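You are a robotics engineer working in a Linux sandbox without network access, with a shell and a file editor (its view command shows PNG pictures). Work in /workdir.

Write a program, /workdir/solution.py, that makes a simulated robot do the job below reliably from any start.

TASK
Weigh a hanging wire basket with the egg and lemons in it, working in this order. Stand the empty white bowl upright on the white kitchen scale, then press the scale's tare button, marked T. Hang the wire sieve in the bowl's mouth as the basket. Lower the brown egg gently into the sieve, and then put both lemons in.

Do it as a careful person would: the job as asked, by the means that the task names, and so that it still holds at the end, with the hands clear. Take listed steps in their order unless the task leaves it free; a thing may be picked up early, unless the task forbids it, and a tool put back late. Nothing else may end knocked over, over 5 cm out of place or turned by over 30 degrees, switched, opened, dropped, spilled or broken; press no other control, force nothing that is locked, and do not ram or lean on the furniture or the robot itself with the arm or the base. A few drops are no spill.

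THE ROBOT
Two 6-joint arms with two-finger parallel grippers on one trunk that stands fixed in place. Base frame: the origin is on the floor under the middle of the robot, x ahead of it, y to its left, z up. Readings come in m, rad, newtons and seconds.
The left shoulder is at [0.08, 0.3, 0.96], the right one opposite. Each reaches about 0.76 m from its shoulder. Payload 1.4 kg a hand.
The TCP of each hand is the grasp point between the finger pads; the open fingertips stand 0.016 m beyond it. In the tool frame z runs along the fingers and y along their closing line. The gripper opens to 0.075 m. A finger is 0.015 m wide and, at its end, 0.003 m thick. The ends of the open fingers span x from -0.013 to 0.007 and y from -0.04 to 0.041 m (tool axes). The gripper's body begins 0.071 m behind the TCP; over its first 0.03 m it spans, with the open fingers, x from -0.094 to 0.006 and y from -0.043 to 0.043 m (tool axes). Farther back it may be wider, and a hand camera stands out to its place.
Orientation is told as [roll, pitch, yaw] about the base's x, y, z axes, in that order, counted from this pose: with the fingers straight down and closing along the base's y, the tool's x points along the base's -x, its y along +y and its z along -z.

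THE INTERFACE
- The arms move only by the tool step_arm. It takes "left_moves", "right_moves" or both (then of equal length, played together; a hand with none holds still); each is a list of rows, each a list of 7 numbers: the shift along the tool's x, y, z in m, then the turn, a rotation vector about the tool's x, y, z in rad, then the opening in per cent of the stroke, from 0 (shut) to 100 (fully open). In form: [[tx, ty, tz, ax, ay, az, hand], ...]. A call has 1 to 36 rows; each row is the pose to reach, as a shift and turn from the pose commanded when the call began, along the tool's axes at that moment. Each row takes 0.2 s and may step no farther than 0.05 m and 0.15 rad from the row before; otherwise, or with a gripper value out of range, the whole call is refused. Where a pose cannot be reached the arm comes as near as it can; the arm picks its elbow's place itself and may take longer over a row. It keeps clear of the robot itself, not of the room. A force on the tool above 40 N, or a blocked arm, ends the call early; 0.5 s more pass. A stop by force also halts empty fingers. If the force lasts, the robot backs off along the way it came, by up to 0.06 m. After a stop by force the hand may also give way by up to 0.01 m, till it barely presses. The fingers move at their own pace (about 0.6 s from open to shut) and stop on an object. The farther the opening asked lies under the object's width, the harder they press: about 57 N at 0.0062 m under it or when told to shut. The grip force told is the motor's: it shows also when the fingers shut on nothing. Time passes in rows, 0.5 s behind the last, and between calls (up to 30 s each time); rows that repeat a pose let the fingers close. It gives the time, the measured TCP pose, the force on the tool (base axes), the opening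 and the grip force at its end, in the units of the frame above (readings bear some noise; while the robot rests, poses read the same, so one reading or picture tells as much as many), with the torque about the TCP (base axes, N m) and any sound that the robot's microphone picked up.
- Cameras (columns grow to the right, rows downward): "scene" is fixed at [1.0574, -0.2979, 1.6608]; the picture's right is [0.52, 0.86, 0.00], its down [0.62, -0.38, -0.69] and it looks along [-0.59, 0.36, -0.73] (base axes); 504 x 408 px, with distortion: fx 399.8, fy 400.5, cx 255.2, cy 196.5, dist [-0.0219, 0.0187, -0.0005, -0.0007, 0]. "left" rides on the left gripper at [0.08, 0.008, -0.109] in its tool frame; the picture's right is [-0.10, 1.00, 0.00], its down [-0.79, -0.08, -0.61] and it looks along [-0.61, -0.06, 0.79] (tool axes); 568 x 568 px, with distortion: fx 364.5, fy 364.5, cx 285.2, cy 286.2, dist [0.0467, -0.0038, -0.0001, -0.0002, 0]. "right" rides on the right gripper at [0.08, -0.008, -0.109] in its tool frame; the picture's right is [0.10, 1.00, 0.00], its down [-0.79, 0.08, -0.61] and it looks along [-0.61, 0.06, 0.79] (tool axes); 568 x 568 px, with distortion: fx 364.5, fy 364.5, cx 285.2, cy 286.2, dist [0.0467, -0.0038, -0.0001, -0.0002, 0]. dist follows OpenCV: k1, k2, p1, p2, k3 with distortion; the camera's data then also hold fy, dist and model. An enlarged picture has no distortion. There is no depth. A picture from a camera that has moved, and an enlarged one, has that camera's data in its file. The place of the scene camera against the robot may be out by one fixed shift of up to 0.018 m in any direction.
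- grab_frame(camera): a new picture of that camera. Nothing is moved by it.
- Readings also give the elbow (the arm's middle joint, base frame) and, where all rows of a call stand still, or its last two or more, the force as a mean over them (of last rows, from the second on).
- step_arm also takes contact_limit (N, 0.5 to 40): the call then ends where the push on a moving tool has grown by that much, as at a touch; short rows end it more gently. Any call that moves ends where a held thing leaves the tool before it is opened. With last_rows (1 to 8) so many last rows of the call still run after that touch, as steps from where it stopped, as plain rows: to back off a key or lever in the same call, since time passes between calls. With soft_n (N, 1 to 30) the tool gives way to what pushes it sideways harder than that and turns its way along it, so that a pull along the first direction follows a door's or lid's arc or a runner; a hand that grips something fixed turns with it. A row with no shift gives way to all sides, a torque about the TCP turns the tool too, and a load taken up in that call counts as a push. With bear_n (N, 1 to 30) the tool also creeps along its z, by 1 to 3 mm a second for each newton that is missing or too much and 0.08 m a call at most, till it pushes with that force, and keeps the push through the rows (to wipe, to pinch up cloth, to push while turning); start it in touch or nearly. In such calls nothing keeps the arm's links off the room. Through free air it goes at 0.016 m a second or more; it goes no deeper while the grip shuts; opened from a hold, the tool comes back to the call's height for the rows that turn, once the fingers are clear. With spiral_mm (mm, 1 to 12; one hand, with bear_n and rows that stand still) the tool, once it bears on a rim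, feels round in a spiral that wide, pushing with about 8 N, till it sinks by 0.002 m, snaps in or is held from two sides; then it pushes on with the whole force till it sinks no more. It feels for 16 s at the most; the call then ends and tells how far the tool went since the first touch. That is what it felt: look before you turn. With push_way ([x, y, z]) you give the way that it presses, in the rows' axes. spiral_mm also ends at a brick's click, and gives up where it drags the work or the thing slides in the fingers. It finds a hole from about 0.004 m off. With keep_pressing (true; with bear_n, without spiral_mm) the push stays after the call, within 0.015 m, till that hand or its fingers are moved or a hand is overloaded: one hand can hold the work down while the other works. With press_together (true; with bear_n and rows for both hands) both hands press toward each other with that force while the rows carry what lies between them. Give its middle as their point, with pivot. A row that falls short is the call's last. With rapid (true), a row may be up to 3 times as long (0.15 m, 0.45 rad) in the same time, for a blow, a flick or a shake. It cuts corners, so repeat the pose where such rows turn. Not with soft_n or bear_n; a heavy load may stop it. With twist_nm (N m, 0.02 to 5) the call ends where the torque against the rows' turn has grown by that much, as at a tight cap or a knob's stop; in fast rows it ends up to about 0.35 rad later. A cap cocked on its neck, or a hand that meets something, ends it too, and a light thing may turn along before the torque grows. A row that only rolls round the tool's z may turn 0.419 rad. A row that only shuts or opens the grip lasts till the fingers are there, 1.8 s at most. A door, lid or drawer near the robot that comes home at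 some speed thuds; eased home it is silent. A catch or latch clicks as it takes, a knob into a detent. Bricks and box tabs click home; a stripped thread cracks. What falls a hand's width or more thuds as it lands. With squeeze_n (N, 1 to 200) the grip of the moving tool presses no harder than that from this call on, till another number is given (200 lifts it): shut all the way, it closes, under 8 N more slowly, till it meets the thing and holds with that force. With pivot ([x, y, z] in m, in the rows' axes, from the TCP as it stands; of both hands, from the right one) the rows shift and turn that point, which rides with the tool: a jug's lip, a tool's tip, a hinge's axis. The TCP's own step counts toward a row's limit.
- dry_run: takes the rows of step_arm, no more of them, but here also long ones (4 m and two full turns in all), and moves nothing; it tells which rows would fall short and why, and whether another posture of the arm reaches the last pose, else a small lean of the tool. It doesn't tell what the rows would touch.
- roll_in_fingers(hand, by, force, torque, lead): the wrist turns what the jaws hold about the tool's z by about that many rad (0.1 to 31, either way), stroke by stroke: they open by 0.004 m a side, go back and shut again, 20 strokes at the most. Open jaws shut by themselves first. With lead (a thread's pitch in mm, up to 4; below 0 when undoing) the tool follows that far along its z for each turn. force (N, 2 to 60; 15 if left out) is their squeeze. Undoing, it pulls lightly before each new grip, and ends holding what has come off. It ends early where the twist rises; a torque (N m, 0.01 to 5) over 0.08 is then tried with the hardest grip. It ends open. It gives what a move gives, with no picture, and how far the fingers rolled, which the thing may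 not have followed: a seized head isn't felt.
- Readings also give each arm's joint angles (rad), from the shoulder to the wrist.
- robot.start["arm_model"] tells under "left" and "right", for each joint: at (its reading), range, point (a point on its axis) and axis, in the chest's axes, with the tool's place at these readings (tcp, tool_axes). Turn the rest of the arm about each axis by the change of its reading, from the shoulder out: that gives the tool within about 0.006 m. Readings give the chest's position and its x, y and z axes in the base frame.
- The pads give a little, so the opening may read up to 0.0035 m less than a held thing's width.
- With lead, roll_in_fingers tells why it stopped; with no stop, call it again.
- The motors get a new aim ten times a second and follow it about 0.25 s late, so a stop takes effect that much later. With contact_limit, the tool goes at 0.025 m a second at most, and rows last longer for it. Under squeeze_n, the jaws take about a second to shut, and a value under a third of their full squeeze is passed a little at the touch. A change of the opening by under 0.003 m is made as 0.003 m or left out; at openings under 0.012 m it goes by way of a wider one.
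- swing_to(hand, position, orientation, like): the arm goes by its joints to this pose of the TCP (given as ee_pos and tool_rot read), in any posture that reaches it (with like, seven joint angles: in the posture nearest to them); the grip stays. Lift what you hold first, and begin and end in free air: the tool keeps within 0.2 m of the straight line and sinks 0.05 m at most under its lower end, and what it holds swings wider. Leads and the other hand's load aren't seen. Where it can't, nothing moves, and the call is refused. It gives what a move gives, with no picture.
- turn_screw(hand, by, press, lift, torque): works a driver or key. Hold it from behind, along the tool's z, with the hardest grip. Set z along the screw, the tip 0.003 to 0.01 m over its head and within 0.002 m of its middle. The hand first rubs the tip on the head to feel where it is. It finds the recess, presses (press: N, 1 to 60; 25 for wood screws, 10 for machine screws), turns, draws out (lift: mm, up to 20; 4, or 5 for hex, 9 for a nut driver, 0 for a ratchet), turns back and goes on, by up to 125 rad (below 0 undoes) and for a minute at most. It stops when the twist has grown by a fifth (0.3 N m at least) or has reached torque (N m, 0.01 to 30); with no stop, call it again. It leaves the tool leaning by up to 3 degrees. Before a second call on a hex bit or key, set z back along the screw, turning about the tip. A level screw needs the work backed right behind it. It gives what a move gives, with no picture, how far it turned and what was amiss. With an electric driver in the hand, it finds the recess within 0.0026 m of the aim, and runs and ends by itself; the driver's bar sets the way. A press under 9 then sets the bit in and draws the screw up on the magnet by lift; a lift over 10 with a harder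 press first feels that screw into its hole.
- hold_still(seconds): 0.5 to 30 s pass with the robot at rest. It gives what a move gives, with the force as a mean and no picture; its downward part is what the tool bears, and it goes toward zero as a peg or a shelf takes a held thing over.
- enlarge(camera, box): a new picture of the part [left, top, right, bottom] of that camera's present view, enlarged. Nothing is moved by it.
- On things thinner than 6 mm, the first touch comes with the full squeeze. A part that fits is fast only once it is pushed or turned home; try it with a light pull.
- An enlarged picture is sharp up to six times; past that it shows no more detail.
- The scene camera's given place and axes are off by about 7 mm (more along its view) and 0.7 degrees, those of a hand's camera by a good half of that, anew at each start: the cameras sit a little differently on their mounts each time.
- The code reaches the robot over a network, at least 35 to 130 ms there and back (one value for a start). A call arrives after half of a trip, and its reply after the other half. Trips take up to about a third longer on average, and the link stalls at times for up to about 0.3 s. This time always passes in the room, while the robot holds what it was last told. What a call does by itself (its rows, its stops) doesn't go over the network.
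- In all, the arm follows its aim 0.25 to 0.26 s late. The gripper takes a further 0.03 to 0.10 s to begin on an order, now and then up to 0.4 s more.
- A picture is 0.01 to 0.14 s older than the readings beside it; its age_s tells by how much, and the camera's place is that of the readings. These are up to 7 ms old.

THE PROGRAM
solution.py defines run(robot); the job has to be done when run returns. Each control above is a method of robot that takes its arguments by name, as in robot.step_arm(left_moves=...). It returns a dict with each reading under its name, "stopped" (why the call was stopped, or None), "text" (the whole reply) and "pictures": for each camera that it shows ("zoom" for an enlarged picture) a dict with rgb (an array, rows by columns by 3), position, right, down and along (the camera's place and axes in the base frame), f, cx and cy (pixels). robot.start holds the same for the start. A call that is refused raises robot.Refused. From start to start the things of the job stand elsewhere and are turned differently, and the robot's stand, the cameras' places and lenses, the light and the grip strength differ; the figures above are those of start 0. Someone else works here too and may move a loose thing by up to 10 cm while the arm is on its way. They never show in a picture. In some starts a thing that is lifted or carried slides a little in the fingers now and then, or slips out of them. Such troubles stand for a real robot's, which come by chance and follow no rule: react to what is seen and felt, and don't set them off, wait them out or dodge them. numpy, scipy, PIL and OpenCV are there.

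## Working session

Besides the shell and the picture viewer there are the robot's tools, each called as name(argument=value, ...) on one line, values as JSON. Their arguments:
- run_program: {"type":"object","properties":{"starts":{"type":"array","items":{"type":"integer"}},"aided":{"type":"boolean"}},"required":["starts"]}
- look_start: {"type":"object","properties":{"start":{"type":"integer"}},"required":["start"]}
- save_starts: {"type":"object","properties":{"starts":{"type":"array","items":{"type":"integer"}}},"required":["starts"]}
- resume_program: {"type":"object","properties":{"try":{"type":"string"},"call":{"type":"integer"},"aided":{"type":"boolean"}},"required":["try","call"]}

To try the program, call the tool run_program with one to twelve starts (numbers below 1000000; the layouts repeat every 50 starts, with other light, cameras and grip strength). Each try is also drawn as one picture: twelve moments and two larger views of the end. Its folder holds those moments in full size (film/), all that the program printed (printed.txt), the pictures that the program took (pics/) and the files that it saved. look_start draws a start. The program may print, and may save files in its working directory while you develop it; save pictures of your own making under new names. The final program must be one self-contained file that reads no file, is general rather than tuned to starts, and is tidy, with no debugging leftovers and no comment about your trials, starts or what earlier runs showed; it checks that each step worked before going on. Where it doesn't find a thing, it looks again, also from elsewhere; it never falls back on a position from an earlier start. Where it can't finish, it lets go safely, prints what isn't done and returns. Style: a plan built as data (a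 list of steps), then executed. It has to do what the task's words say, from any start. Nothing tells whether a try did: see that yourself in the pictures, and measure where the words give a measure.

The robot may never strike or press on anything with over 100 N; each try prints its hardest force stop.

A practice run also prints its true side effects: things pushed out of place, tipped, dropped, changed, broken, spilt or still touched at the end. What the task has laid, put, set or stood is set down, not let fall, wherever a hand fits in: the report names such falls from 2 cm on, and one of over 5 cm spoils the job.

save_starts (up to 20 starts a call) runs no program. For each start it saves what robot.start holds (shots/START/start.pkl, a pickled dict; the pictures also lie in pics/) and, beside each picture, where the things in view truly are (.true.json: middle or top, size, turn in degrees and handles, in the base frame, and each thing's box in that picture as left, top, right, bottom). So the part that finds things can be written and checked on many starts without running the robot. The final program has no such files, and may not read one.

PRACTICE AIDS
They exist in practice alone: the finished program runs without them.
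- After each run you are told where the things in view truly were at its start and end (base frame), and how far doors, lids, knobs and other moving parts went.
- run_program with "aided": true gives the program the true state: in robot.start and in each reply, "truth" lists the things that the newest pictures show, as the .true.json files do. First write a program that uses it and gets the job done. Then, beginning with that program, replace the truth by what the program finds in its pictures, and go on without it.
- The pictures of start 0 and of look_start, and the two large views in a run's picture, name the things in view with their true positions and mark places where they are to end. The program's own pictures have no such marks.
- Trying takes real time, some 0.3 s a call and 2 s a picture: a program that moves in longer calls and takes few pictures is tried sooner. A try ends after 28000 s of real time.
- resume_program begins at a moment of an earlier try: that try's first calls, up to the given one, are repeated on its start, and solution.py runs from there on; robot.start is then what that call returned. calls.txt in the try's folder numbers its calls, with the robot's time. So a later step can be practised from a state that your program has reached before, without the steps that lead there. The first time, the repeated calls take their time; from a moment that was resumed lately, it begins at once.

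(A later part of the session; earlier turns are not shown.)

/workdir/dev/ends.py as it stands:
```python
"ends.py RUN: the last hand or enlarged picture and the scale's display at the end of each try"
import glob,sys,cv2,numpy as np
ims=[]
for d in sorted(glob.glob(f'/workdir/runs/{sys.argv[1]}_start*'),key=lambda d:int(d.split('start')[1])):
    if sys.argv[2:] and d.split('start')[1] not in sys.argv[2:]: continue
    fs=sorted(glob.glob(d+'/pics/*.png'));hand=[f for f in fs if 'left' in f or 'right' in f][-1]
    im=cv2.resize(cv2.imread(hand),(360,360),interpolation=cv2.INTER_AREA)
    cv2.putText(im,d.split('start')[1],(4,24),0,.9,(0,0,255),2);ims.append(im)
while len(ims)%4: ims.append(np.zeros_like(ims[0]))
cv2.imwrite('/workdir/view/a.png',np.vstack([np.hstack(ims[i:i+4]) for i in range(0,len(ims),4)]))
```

View /workdir/view/a.png

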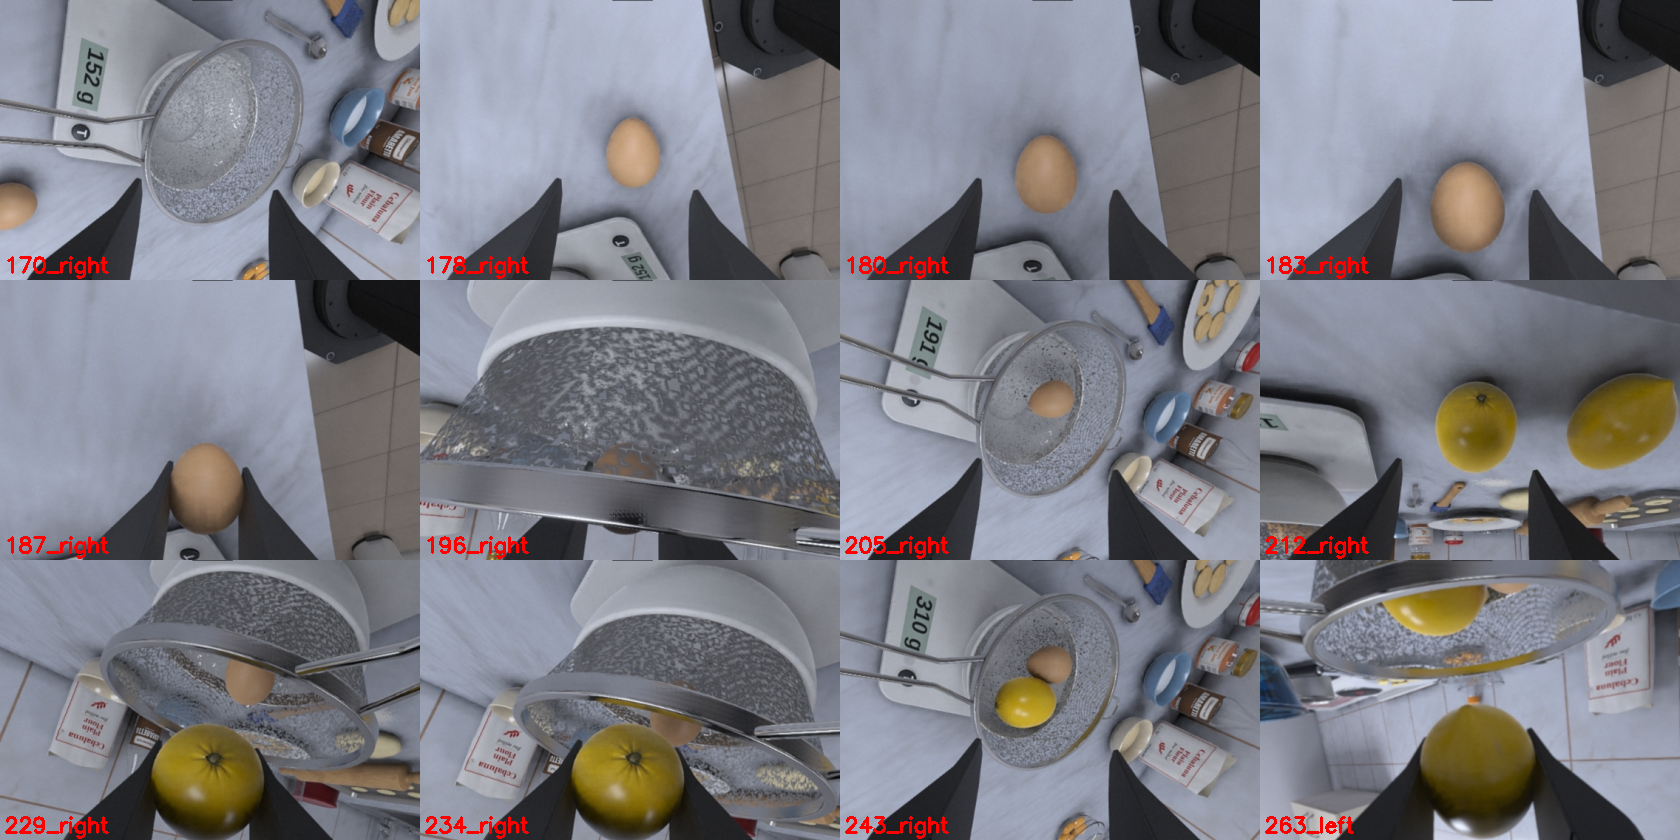

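run_program(starts=[40,41,42,43,44,45,46,47,48,49], aided=false)

```text
start 40: the program ran to its end; ended at 456 s after 239 calls; force stops 0; side effects: none; picture: runs/031_start40/film.png
truly, at the start (base frame, m): cereal bowl middle [0.63, 0.11, 0.934], turned -180.0 degrees; kitchen scale pan top [0.628, -0.09, 0.918], turned -90.0 degrees; kitchen scale tare button middle [0.524, -0.145, 0.919], slid to -0.0 (shut 0.0, open 0.002); sieve middle [0.65, -0.29, 0.946], turned -180.0 degrees; egg middle [0.47, -0.24, 0.92], turned -22.0 degrees; lemon middle [0.445, 0.036, 0.928]; lemon middle [0.464, 0.309, 0.929]; kitchen scale middle [0.61, -0.09, 0.909], turned -90.0 degrees; top baking unit drawer middle [0.634, -0.438, 0.771], slid to 0.0 (shut 0.0, open 0.475); glass mixing bowl middle [0.55, -0.61, 0.959], turned -90.0 degrees; second baking unit drawer middle [0.634, -0.438, 0.629], slid to 0.0 (shut 0.0, open 0.475); biscuit dough middle [0.75, 0.25, 0.912]
truly, at the end (base frame, m): cereal bowl middle [0.613, -0.093, 0.952], turned 148.0 degrees; kitchen scale pan top [0.628, -0.09, 0.918], turned -90.0 degrees; kitchen scale tare button middle [0.524, -0.145, 0.919], slid to -0.0 (shut 0.0, open 0.002); sieve middle [0.547, -0.096, 1.008], turned -178.0 degrees; egg middle [0.638, -0.071, 0.983], turned -57.0 degrees; lemon middle [0.619, -0.12, 0.99]; lemon middle [0.59, -0.068, 0.999]; glass mixing bowl middle [0.55, -0.61, 0.959], turned -90.0 degrees
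truly, parts that move: kitchen scale tare button slides from 0 (shut) to 2 (open) mm: -0 at the start, -0 to 1.8 on the way, -0 at the end; top baking unit drawer slides from 0 (shut) to 475 (open) mm: 0 at the start, 0 to 0 on the way, 0 at the end; second baking unit drawer slides from 0 (shut) to 475 (open) mm: 0 at the start, 0 to 0 on the way, 0 at the end; right baking cupboard door turns from 0 (shut) to 108 (open) degrees: 0 at the start, 0 to 0 on the way, 0 at the end
bring the empty hands above the things
find the things
calibrate the left arm
calibrate the right arm
stand the bowl on the scale
press the tare button
hang the sieve in the bowl
lower the egg into the sieve
put the first lemon in
put the second lemon in
draw back and look the result over
all done

start 41: the program ran to its end; ended at 430 s after 240 calls; force stops 0; side effects: none; picture: runs/031_start41/film.png
truly, at the start (base frame, m): cereal bowl middle [0.63, 0.11, 0.934], turned -180.0 degrees; kitchen scale pan top [0.628, -0.09, 0.918], turned -90.0 degrees; kitchen scale tare button middle [0.524, -0.145, 0.919], slid to -0.0 (shut 0.0, open 0.002); sieve middle [0.65, -0.29, 0.946], turned -180.0 degrees; egg middle [0.47, -0.24, 0.92], turned -22.0 degrees; lemon middle [0.473, 0.054, 0.928]; lemon middle [0.523, 0.258, 0.929]; kitchen scale middle [0.61, -0.09, 0.909], turned -90.0 degrees; top baking unit drawer middle [0.634, -0.438, 0.771], slid to 0.0 (shut 0.0, open 0.475); second baking unit drawer middle [0.634, -0.438, 0.629], slid to 0.0 (shut 0.0, open 0.475); biscuit dough middle [0.75, 0.25, 0.912]
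truly, at the end (base frame, m): cereal bowl middle [0.612, -0.091, 0.952], turned 157.0 degrees; kitchen scale tare button middle [0.524, -0.145, 0.919], slid to -0.0 (shut 0.0, open 0.002); sieve middle [0.547, -0.095, 1.009], turned -177.0 degrees; egg middle [0.625, -0.065, 0.981], turned -72.0 degrees; lemon middle [0.573, -0.082, 0.999]; lemon middle [0.627, -0.117, 0.992]; glass mixing bowl middle [0.55, -0.61, 0.959], turned -90.0 degrees
truly, parts that move: kitchen scale tare button slides from 0 (shut) to 2 (open) mm: -0 at the start, -0 to 1.7 on the way, -0 at the end; top baking unit drawer slides from 0 (shut) to 475 (open) mm: 0 at the start, 0 to 0 on the way, 0 at the end; second baking unit drawer slides from 0 (shut) to 475 (open) mm: 0 at the start, 0 to 0 on the way, 0 at the end
bring the empty hands above the things
find the things
calibrate the left arm
calibrate the right arm
stand the bowl on the scale
press the tare button
hang the sieve in the bowl
lower the egg into the sieve
put the first lemon in
put the second lemon in
draw back and look the result over
all done

start 42: the program ran to its end; ended at 449 s after 259 calls; force stops 0; side effects: none; picture: runs/031_start42/film.png
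truly, at the start (base frame, m): cereal bowl middle [0.63, 0.11, 0.934], turned -180.0 degrees; kitchen scale pan top [0.628, -0.09, 0.918], turned -90.0 degrees; kitchen scale tare button middle [0.524, -0.145, 0.919], slid to -0.0 (shut 0.0, open 0.002); sieve middle [0.65, -0.29, 0.946], turned -180.0 degrees; egg middle [0.47, -0.24, 0.92], turned -22.0 degrees; lemon middle [0.484, 0.063, 0.928]; lemon middle [0.464, 0.196, 0.929]; kitchen scale middle [0.61, -0.09, 0.909], turned -90.0 degrees; top baking unit drawer middle [0.634, -0.438, 0.771], slid to 0.0 (shut 0.0, open 0.475); glass mixing bowl middle [0.55, -0.61, 0.959], turned -90.0 degrees; second baking unit drawer middle [0.634, -0.438, 0.629], slid to 0.0 (shut 0.0, open 0.475); biscuit dough middle [0.75, 0.25, 0.912]
truly, at the end (base frame, m): cereal bowl middle [0.618, -0.089, 0.952], turned -158.0 degrees; kitchen scale pan top [0.628, -0.09, 0.918], turned -90.0 degrees; kitchen scale tare button middle [0.524, -0.145, 0.919], slid to -0.0 (shut 0.0, open 0.002); sieve middle [0.553, -0.092, 1.008], turned -178.0 degrees; egg middle [0.644, -0.068, 0.983], turned -64.0 degrees; lemon middle [0.626, -0.119, 0.99]; lemon middle [0.592, -0.07, 0.99]; glass mixing bowl middle [0.55, -0.61, 0.959], turned -90.0 degrees
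truly, parts that move: kitchen scale tare button slides from 0 (shut) to 2 (open) mm: -0 at the start, -0 to 1.7 on the way, -0 at the end; top baking unit drawer slides from 0 (shut) to 475 (open) mm: 0 at the start, 0 to 0 on the way, 0 at the end; second baking unit drawer slides from 0 (shut) to 475 (open) mm: 0 at the start, 0 to 0 on the way, 0 at the end; right baking cupboard door turns from 0 (shut) to 108 (open) degrees: 0 at the start, 0 to 0 on the way, 0 at the end
bring the empty hands above the things
find the things
calibrate the left arm
calibrate the right arm
stand the bowl on the scale
press the tare button
hang the sieve in the bowl
lower the egg into the sieve
put the first lemon in
put the second lemon in
draw back and look the result over
all done

start 43: the program ran to its end; ended at 436 s after 227 calls; force stops 0; side effects: none; picture: runs/031_start43/film.png
truly, at the start (base frame, m): cereal bowl middle [0.53, 0.21, 0.934], turned -180.0 degrees; kitchen scale pan top [0.528, 0.01, 0.918], turned -90.0 degrees; kitchen scale tare button middle [0.424, -0.045, 0.919], slid to -0.0 (shut 0.0, open 0.002); sieve middle [0.55, -0.19, 0.946], turned -180.0 degrees; egg middle [0.37, -0.14, 0.92], turned -22.0 degrees; lemon middle [0.375, 0.182, 0.928]; lemon middle [0.384, 0.294, 0.929]; glass mixing bowl middle [0.45, -0.51, 0.959], turned -90.0 degrees; biscuit dough middle [0.65, 0.35, 0.912]; kitchen scale middle [0.51, 0.01, 0.909], turned -90.0 degrees; top baking unit drawer middle [0.534, -0.338, 0.771], slid to 0.0 (shut 0.0, open 0.475); pastry brush middle [0.7, 0.21, 0.906], turned -2.0 degrees
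truly, at the end (base frame, m): cereal bowl middle [0.531, 0.006, 0.952], turned 174.0 degrees; kitchen scale tare button middle [0.424, -0.045, 0.919], slid to -0.0 (shut 0.0, open 0.002); sieve middle [0.466, 0.0, 1.01], turned -175.0 degrees; egg middle [0.544, 0.034, 0.982], turned -45.0 degrees; lemon middle [0.512, -0.018, 0.989]; lemon middle [0.564, 0.008, 1.018]; glass mixing bowl middle [0.45, -0.51, 0.959], turned -90.0 degrees; whisk middle [0.639, -0.502, 0.922], turned 62.0 degrees; biscuit dough middle [0.65, 0.35, 0.912]
truly, parts that move: kitchen scale tare button slides from 0 (shut) to 2 (open) mm: -0 at the start, -0 to 0.4 on the way, -0 at the end; top baking unit drawer slides from 0 (shut) to 475 (open) mm: 0 at the start, 0 to 0 on the way, 0 at the end; right baking cupboard door turns from 0 (shut) to 108 (open) degrees: 0 at the start, 0 to 0 on the way, 0 at the end
find the things
calibrate the left arm
calibrate the right arm
stand the bowl on the scale
press the tare button
hang the sieve in the bowl
lower the egg into the sieve
put the first lemon in
put the second lemon in
draw back and look the result over
all done

start 44: the program ran to its end; ended at 489 s after 263 calls; force stops 0; side effects: none; picture: runs/031_start44/film.png
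truly, at the start (base frame, m): cereal bowl middle [0.531, 0.118, 0.934], turned -62.0 degrees; kitchen scale pan top [0.628, -0.09, 0.918], turned -90.0 degrees; kitchen scale tare button middle [0.524, -0.145, 0.919], slid to -0.0 (shut 0.0, open 0.002); sieve middle [0.65, -0.29, 0.946], turned -180.0 degrees; egg middle [0.47, -0.24, 0.92], turned -22.0 degrees; lemon middle [0.424, -0.053, 0.928]; lemon middle [0.525, 0.295, 0.929]; kitchen scale middle [0.61, -0.09, 0.909], turned -90.0 degrees; top baking unit drawer middle [0.634, -0.438, 0.771], slid to 0.0 (shut 0.0, open 0.475); glass mixing bowl middle [0.55, -0.61, 0.959], turned -90.0 degrees; second baking unit drawer middle [0.634, -0.438, 0.629], slid to 0.0 (shut 0.0, open 0.475); biscuit dough middle [0.75, 0.25, 0.912]
truly, at the end (base frame, m): cereal bowl middle [0.613, -0.088, 0.952], turned -43.0 degrees; kitchen scale tare button middle [0.524, -0.145, 0.919], slid to -0.0 (shut 0.0, open 0.002); sieve middle [0.551, -0.108, 1.009], turned -163.0 degrees; egg middle [0.64, -0.104, 0.981], turned -79.0 degrees; lemon middle [0.619, -0.06, 0.991]; lemon middle [0.592, -0.119, 0.994]; glass mixing bowl middle [0.55, -0.61, 0.959], turned -90.0 degrees
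truly, parts that move: kitchen scale tare button slides from 0 (shut) to 2 (open) mm: -0 at the start, -0 to 1.1 on the way, -0 at the end; top baking unit drawer slides from 0 (shut) to 475 (open) mm: 0 at the start, 0 to 0 on the way, 0 at the end; second baking unit drawer slides from 0 (shut) to 475 (open) mm: 0 at the start, 0 to 0 on the way, 0 at the end; right baking cupboard door turns from 0 (shut) to 108 (open) degrees: 0 at the start, 0 to 0 on the way, 0 at the end
bring the empty hands above the things
find the things
calibrate the left arm
calibrate the right arm
stand the bowl on the scale
press the tare button
hang the sieve in the bowl
lower the egg into the sieve
put the first lemon in
put the second lemon in
draw back and look the result over
all done

start 45: the program ran to its end; ended at 514 s after 268 calls; force stops 0; side effects: none; picture: runs/031_start45/film.png
truly, at the start (base frame, m): cereal bowl middle [0.63, 0.11, 0.934], turned -180.0 degrees; kitchen scale pan top [0.628, -0.09, 0.918], turned -90.0 degrees; kitchen scale tare button middle [0.524, -0.145, 0.919], slid to -0.0 (shut 0.0, open 0.002); sieve middle [0.65, -0.29, 0.946], turned -180.0 degrees; egg middle [0.47, -0.24, 0.92], turned -22.0 degrees; lemon middle [0.44, 0.059, 0.928]; lemon middle [0.507, 0.309, 0.929]; kitchen scale middle [0.61, -0.09, 0.909], turned -90.0 degrees; top baking unit drawer middle [0.634, -0.438, 0.771], slid to 0.0 (shut 0.0, open 0.475); glass mixing bowl middle [0.55, -0.61, 0.959], turned -90.0 degrees; second baking unit drawer middle [0.634, -0.438, 0.629], slid to 0.0 (shut 0.0, open 0.475); biscuit dough middle [0.75, 0.25, 0.912]
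truly, at the end (base frame, m): cereal bowl middle [0.618, -0.093, 0.952], turned -169.0 degrees; kitchen scale tare button middle [0.524, -0.145, 0.919], slid to -0.0 (shut 0.0, open 0.002); sieve middle [0.553, -0.099, 1.005], turned -176.0 degrees; egg middle [0.647, -0.075, 0.985], turned -54.0 degrees; lemon middle [0.618, -0.123, 0.99]; lemon middle [0.599, -0.065, 0.991]; glass mixing bowl middle [0.55, -0.61, 0.959], turned -90.0 degrees
truly, parts that move: kitchen scale tare button slides from 0 (shut) to 2 (open) mm: -0 at the start, -0 to 1.2 on the way, -0 at the end; top baking unit drawer slides from 0 (shut) to 475 (open) mm: 0 at the start, 0 to 0 on the way, 0 at the end; second baking unit drawer slides from 0 (shut) to 475 (open) mm: 0 at the start, 0 to 0 on the way, 0 at the end; right baking cupboard door turns from 0 (shut) to 108 (open) degrees: 0 at the start, 0 to 0 on the way, 0 at the end
bring the empty hands above the things
find the things
calibrate the left arm
calibrate the right arm
stand the bowl on the scale
press the tare button
hang the sieve in the bowl
lower the egg into the sieve
put the first lemon in
put the second lemon in
draw back and look the result over
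all done

start 46: the program ran to its end; ended at 451 s after 243 calls; force stops 0; side effects: none; picture: runs/031_start46/film.png
truly, at the start (base frame, m): cereal bowl middle [0.63, 0.11, 0.934], turned -180.0 degrees; kitchen scale pan top [0.628, -0.09, 0.918], turned -90.0 degrees; kitchen scale tare button middle [0.524, -0.145, 0.919], slid to -0.0 (shut 0.0, open 0.002); sieve middle [0.65, -0.29, 0.946], turned -180.0 degrees; egg middle [0.47, -0.24, 0.92], turned -22.0 degrees; lemon middle [0.431, 0.026, 0.928]; lemon middle [0.496, 0.243, 0.929]; top baking unit drawer middle [0.634, -0.438, 0.771], slid to 0.0 (shut 0.0, open 0.475); kitchen scale middle [0.61, -0.09, 0.909], turned -90.0 degrees; glass mixing bowl middle [0.55, -0.61, 0.959], turned -90.0 degrees; second baking unit drawer middle [0.634, -0.438, 0.629], slid to 0.0 (shut 0.0, open 0.475); biscuit dough middle [0.75, 0.25, 0.912]
truly, at the end (base frame, m): cereal bowl middle [0.614, -0.094, 0.952], turned -169.0 degrees; kitchen scale pan top [0.628, -0.09, 0.918], turned -90.0 degrees; kitchen scale tare button middle [0.524, -0.145, 0.919], slid to -0.0 (shut 0.0, open 0.002); sieve middle [0.549, -0.099, 1.008], turned -177.0 degrees; egg middle [0.635, -0.07, 0.982], turned -55.0 degrees; lemon middle [0.63, -0.119, 0.991]; lemon middle [0.58, -0.08, 0.996]; glass mixing bowl middle [0.55, -0.61, 0.959], turned -90.0 degrees
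truly, parts that move: kitchen scale tare button slides from 0 (shut) to 2 (open) mm: -0 at the start, -0 to 0.8 on the way, -0 at the end; top baking unit drawer slides from 0 (shut) to 475 (open) mm: 0 at the start, 0 to 0 on the way, 0 at the end; second baking unit drawer slides from 0 (shut) to 475 (open) mm: 0 at the start, 0 to 0 on the way, 0 at the end; right baking cupboard door turns from 0 (shut) to 108 (open) degrees: 0 at the start, 0 to 0 on the way, 0 at the end
bring the empty hands above the things
find the things
calibrate the left arm
calibrate the right arm
stand the bowl on the scale
press the tare button
hang the sieve in the bowl
lower the egg into the sieve
put the first lemon in
put the second lemon in
draw back and look the result over
all done

start 47: the program ran to its end; ended at 543 s after 285 calls; force stops 0; side effects: none; picture: runs/031_start47/film.png
truly, at the start (base frame, m): cereal bowl middle [0.63, 0.21, 0.934], turned -180.0 degrees; kitchen scale pan top [0.628, 0.01, 0.918], turned -90.0 degrees; kitchen scale tare button middle [0.524, -0.045, 0.919], slid to -0.0 (shut 0.0, open 0.002); sieve middle [0.65, -0.19, 0.946], turned -180.0 degrees; egg middle [0.47, -0.14, 0.92], turned -22.0 degrees; lemon middle [0.425, 0.066, 0.928]; lemon middle [0.477, 0.274, 0.929]; glass mixing bowl middle [0.55, -0.51, 0.959], turned -90.0 degrees; top baking unit drawer middle [0.634, -0.338, 0.771], slid to 0.0 (shut 0.0, open 0.475); second baking unit drawer middle [0.634, -0.338, 0.629], slid to 0.0 (shut 0.0, open 0.475); right baking cupboard door middle [0.436, 0.184, 0.506], turned to 0.0 degrees (shut 0.0, open 108.0); kitchen scale middle [0.61, 0.01, 0.909], turned -90.0 degrees; biscuit dough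 middle [0.75, 0.35, 0.912]
truly, at the end (base frame, m): cereal bowl middle [0.612, 0.011, 0.952], turned 137.0 degrees; kitchen scale tare button middle [0.524, -0.045, 0.919], slid to -0.0 (shut 0.0, open 0.002); sieve middle [0.548, -0.003, 1.008], turned -169.0 degrees; egg middle [0.646, 0.002, 0.983], turned -5.0 degrees; lemon middle [0.598, -0.017, 0.989]; lemon middle [0.617, 0.045, 0.999]; glass mixing bowl middle [0.55, -0.51, 0.959], turned -90.0 degrees
truly, parts that move: kitchen scale tare button slides from 0 (shut) to 2 (open) mm: -0 at the start, -0 to 1.6 on the way, -0 at the end; top baking unit drawer slides from 0 (shut) to 475 (open) mm: 0 at the start, 0 to 0 on the way, 0 at the end; second baking unit drawer slides from 0 (shut) to 475 (open) mm: 0 at the start, 0 to 0 on the way, 0 at the end; right baking cupboard door turns from 0 (shut) to 108 (open) degrees: 0 at the start, 0 to 0 on the way, 0 at the end
bring the empty hands above the things
find the things
calibrate the left arm
calibrate the right arm
stand the bowl on the scale
press the tare button
hang the sieve in the bowl
hang the sieve in the bowl
lower the egg into the sieve
put the first lemon in
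put the second lemon in
draw back and look the result over
all done

start 48: the program ran to its end; ended at 416 s after 231 calls; force stops 0; side effects: none; picture: runs/031_start48/film.png
truly, at the start (base frame, m): cereal bowl middle [0.53, 0.11, 0.934], turned -180.0 degrees; kitchen scale pan top [0.528, -0.09, 0.918], turned -90.0 degrees; kitchen scale tare button middle [0.424, -0.145, 0.919], slid to -0.0 (shut 0.0, open 0.002); sieve middle [0.55, -0.29, 0.946], turned -180.0 degrees; egg middle [0.37, -0.24, 0.92], turned -22.0 degrees; lemon middle [0.395, 0.196, 0.928]; lemon middle [0.387, 0.305, 0.929]; glass mixing bowl middle [0.45, -0.61, 0.959], turned -90.0 degrees; biscuit dough middle [0.65, 0.25, 0.912]; top baking unit drawer middle [0.534, -0.438, 0.771], slid to 0.0 (shut 0.0, open 0.475); unbaked ring biscuit middle [0.645, 0.54, 0.906], turned -67.0 degrees; whisk middle [0.639, -0.602, 0.922], turned 62.0 degrees
truly, at the end (base frame, m): cereal bowl middle [0.529, -0.094, 0.952], turned 176.0 degrees; kitchen scale tare button middle [0.424, -0.145, 0.919], slid to -0.0 (shut 0.0, open 0.002); sieve middle [0.464, -0.099, 1.008], turned -177.0 degrees; egg middle [0.562, -0.082, 0.984], turned -79.0 degrees; lemon middle [0.517, -0.061, 0.994]; lemon middle [0.54, -0.125, 0.993]; glass mixing bowl middle [0.45, -0.61, 0.959], turned -90.0 degrees; kitchen scale middle [0.51, -0.09, 0.909], turned -90.0 degrees; top baking unit drawer middle [0.534, -0.438, 0.771], slid to 0.0 (shut 0.0, open 0.475); biscuit dough middle [0.65, 0.25, 0.912]; unbaked ring biscuit middle [0.645, 0.54, 0.906], turned -67.0 degrees
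truly, parts that move: kitchen scale tare button slides from 0 (shut) to 2 (open) mm: -0 at the start, -0 to 1.8 on the way, -0 at the end; top baking unit drawer slides from 0 (shut) to 475 (open) mm: 0 at the start, 0 to 0 on the way, 0 at the end
find the things
calibrate the left arm
calibrate the right arm
stand the bowl on the scale
press the tare button
hang the sieve in the bowl
lower the egg into the sieve
put the first lemon in
put the second lemon in
draw back and look the result over
all done

start 49: the program ran to its end; ended at 435 s after 240 calls; force stops 0; side effects: none; picture: runs/031_start49/film.png
truly, at the start (base frame, m): cereal bowl middle [0.58, 0.21, 0.934], turned -180.0 degrees; kitchen scale pan top [0.578, 0.01, 0.918], turned -90.0 degrees; kitchen scale tare button middle [0.474, -0.045, 0.919], slid to -0.0 (shut 0.0, open 0.002); sieve middle [0.6, -0.19, 0.946], turned -180.0 degrees; egg middle [0.42, -0.14, 0.92], turned -22.0 degrees; lemon middle [0.429, 0.189, 0.928]; lemon middle [0.398, 0.301, 0.929]; glass mixing bowl middle [0.5, -0.51, 0.959], turned -90.0 degrees; top baking unit drawer middle [0.584, -0.338, 0.771], slid to 0.0 (shut 0.0, open 0.475); second baking unit drawer middle [0.584, -0.338, 0.629], slid to 0.0 (shut 0.0, open 0.475); kitchen scale middle [0.56, 0.01, 0.909], turned -90.0 degrees; whisk middle [0.689, -0.502, 0.922], turned 62.0 degrees
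truly, at the end (base frame, m): cereal bowl middle [0.573, 0.009, 0.952], turned 154.0 degrees; kitchen scale tare button middle [0.474, -0.045, 0.919], slid to -0.0 (shut 0.0, open 0.002); sieve middle [0.508, 0.0, 1.009], turned -173.0 degrees; egg middle [0.592, 0.032, 0.982], turned -70.0 degrees; lemon middle [0.584, -0.018, 0.99]; lemon middle [0.542, 0.034, 1.001]; glass mixing bowl middle [0.5, -0.51, 0.959], turned -90.0 degrees
truly, parts that move: kitchen scale tare button slides from 0 (shut) to 2 (open) mm: -0 at the start, -0 to 1.8 on the way, -0 at the end; top baking unit drawer slides from 0 (shut) to 475 (open) mm: 0 at the start, 0 to 0 on the way, 0 at the end; second baking unit drawer slides from 0 (shut) to 475 (open) mm: 0 at the start, 0 to 0 on the way, 0 at the end; right baking cupboard door turns from 0 (shut) to 108 (open) degrees: 0 at the start, 0 to 0 on the way, 0 at the end
bring the empty hands above the things
find the things
calibrate the left arm
calibrate the right arm
stand the bowl on the scale
press the tare button
hang the sieve in the bowl
lower the egg into the sieve
put the first lemon in
put the second lemon in
draw back and look the result over
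all done
```

```bash
cd /workdir/dev && python3 ends.py 031 && cp ../view/a.png ../view/ends031.png && cd .. && ls runs/031_start47/pics/*.png | xargs -n1 basename | sed 's/.png//' | tr '\n' ' '; echo; for s in 44 45; do echo $s; ls runs/031_start$s/pics/*.png | xargs -n1 basename | sed 's/.png//' | grep -v zoom | tr '\n' ' '; echo; done
```

```text
000_left 000_right 000_scene 014_scene 015_zoom 016_scene 017_zoom 018_scene 019_zoom 021_scene 022_zoom 023_scene 024_zoom 025_scene 026_zoom 028_left 029_zoom 032_left 033_zoom 035_left 036_zoom 041_right 042_zoom 044_right 045_zoom 048_right 049_zoom 052_scene 056_left 060_left 061_zoom 068_left 069_zoom 074_left 075_zoom 078_left 079_zoom 082_left 083_zoom 094_left 095_zoom 098_scene 102_right 103_zoom 105_right 106_zoom 109_right 110_zoom 123_right 127_scene 131_right 132_zoom 138_right 139_zoom 142_right 143_zoom 147_right 148_zoom 151_right 152_zoom 155_right 156_zoom 166_right 167_zoom 170_scene 171_zoom 172_zoom 176_right 177_zoom 181_right 182_zoom 189_right 190_zoom 194_right 195_zoom 198_right 199_zoom 202_right 203_zoom 213_right 214_zoom 216_scene 219_right 223_right 226_right 230_right 231_zoom 234_right 235_zoom 239_right 248_right 249_zoom 251_scene 254_left 257_left 261_left 265_left 266_zoom 268_left 269_zoom 274_left 282_left 283_zoom 284_zoom 285_zoom 288_scene 291_left 294_left 297_left 301_left 304_left 305_zoom 308_left 309_zoom 317_left 318_zoom 319_zoom 320_zoom 323_scene 
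44
000_left 000_right 000_scene 014_scene 016_scene 018_scene 024_right 033_right 036_scene 038_scene 040_scene 043_left 047_left 050_left 055_right 059_right 062_right 066_scene 070_left 076_left 082_left 088_left 092_left 097_left 107_left 111_scene 115_right 119_right 122_right 134_right 137_scene 142_right 146_right 152_right 158_right 161_right 166_right 176_right 179_scene 183_right 188_right 194_right 198_right 202_right 207_right 217_right 220_scene 223_right 227_right 233_right 237_right 240_right 245_right 254_right 259_scene 262_left 265_left 268_left 272_left 275_left 283_left 293_left 296_scene 
45
000_left 000_right 000_scene 014_scene 018_right 021_scene 023_scene 029_right 039_left 042_left 046_scene 048_left 052_scene 054_scene 057_left 061_left 064_left 069_right 073_right 076_right 080_scene 084_left 088_left 094_left 099_left 103_left 108_left 119_left 123_scene 126_right 131_right 135_right 144_right 147_scene 151_right 154_right 161_right 167_right 170_right 174_right 185_right 188_scene 191_right 195_right 199_right 203_right 207_right 212_right 221_right 224_scene 227_right 232_right 237_right 241_right 245_right 250_right 260_right 265_scene 268_left 271_left 274_left 278_left 281_left 288_left 296_left 304_scene 
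```

View /workdir/view/ends031.png

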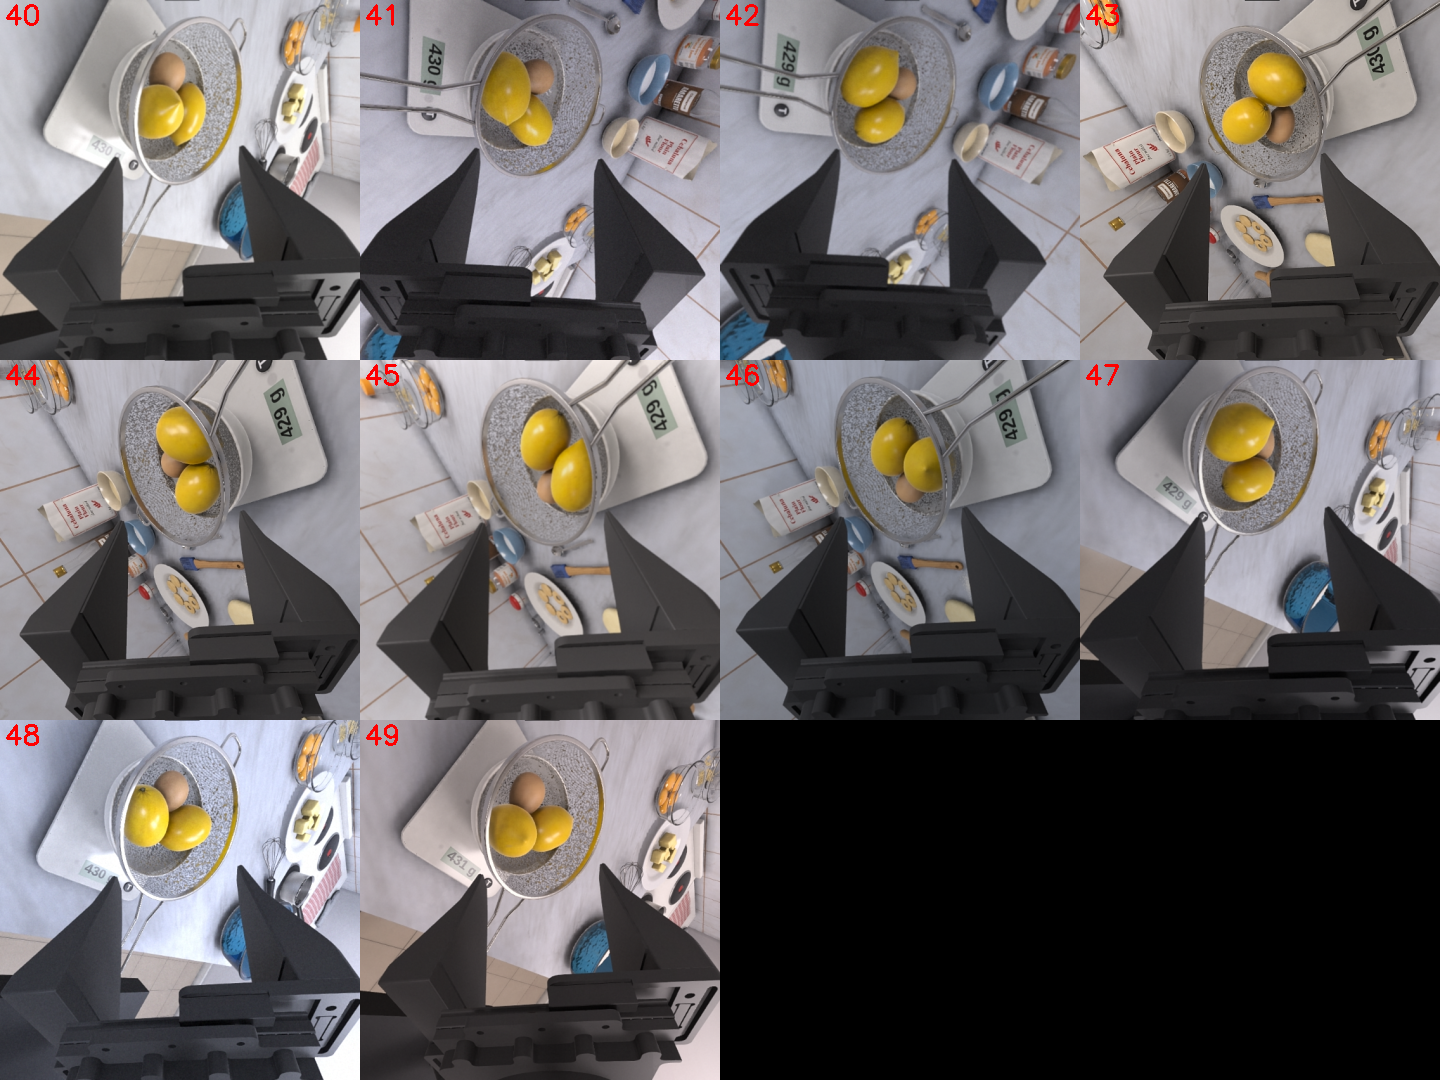

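View /workdir/runs/031_start47/film.png

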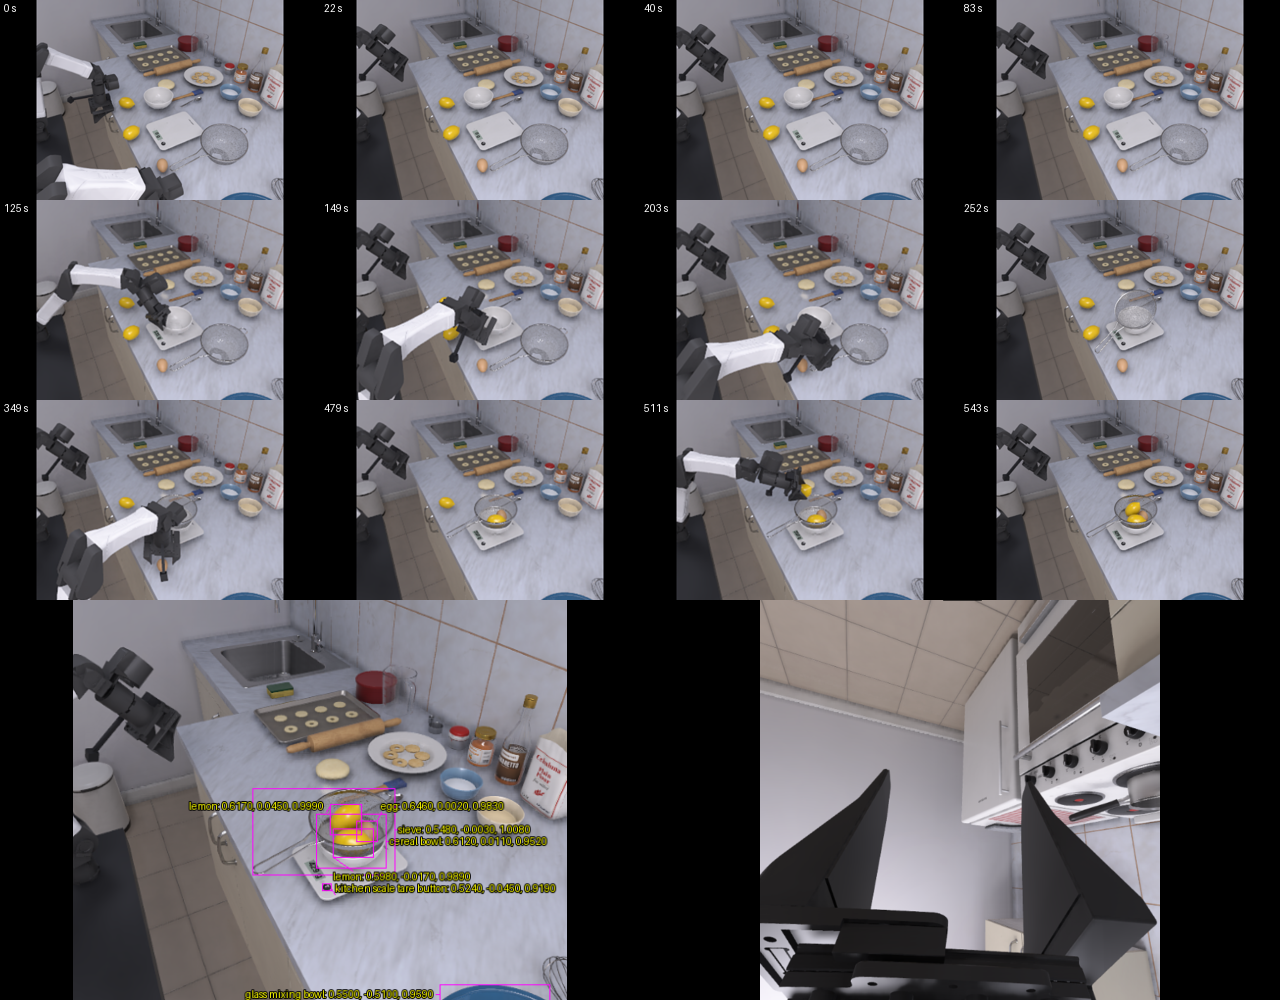

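```bash
cd /workdir && python3 - <<'E'
import cv2,numpy as np
ims=[]
for c in '143_zoom 148_zoom 152_zoom 156_zoom 167_zoom 166_right 203_zoom 214_zoom'.split():
    im=cv2.resize(cv2.imread(f'runs/031_start47/pics/{c}.png'),(440,360),interpolation=cv2.INTER_AREA)
    cv2.putText(im,c,(4,350),0,.7,(0,0,255),2);ims.append(im)
cv2.imwrite('view/a.png',np.vstack([np.hstack(ims[i:i+4]) for i in range(0,8,4)]))
E
md5sum solution.py runs/031_start47/solution.py runs/030_start30/solution.py
```

```text
2b82bce4269fa615c2288c82f3c8bf15  solution.py
2b82bce4269fa615c2288c82f3c8bf15  runs/031_start47/solution.py
2b82bce4269fa615c2288c82f3c8bf15  runs/030_start30/solution.py
```

View /workdir/view/a.png

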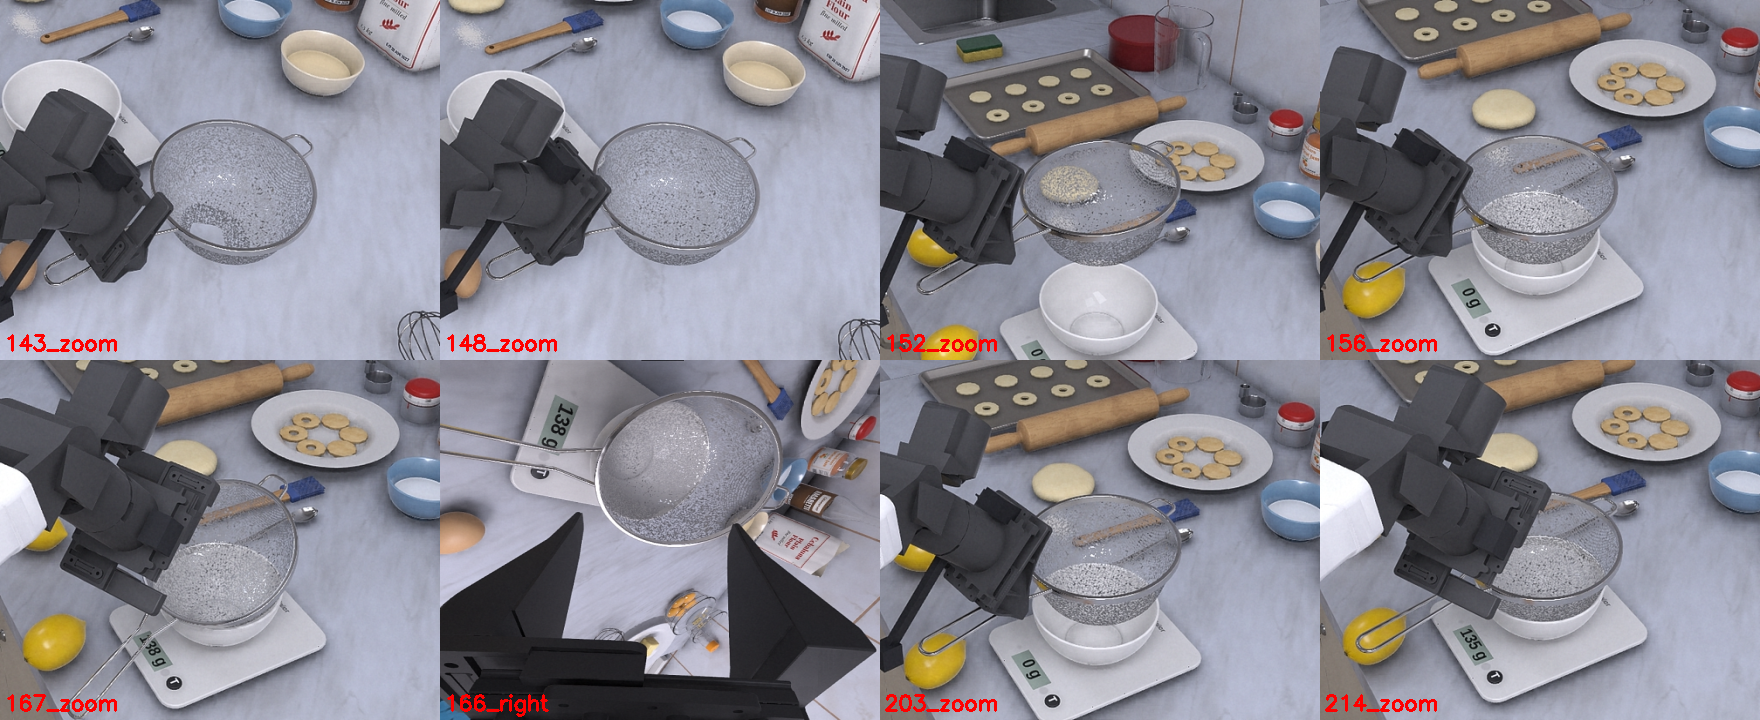

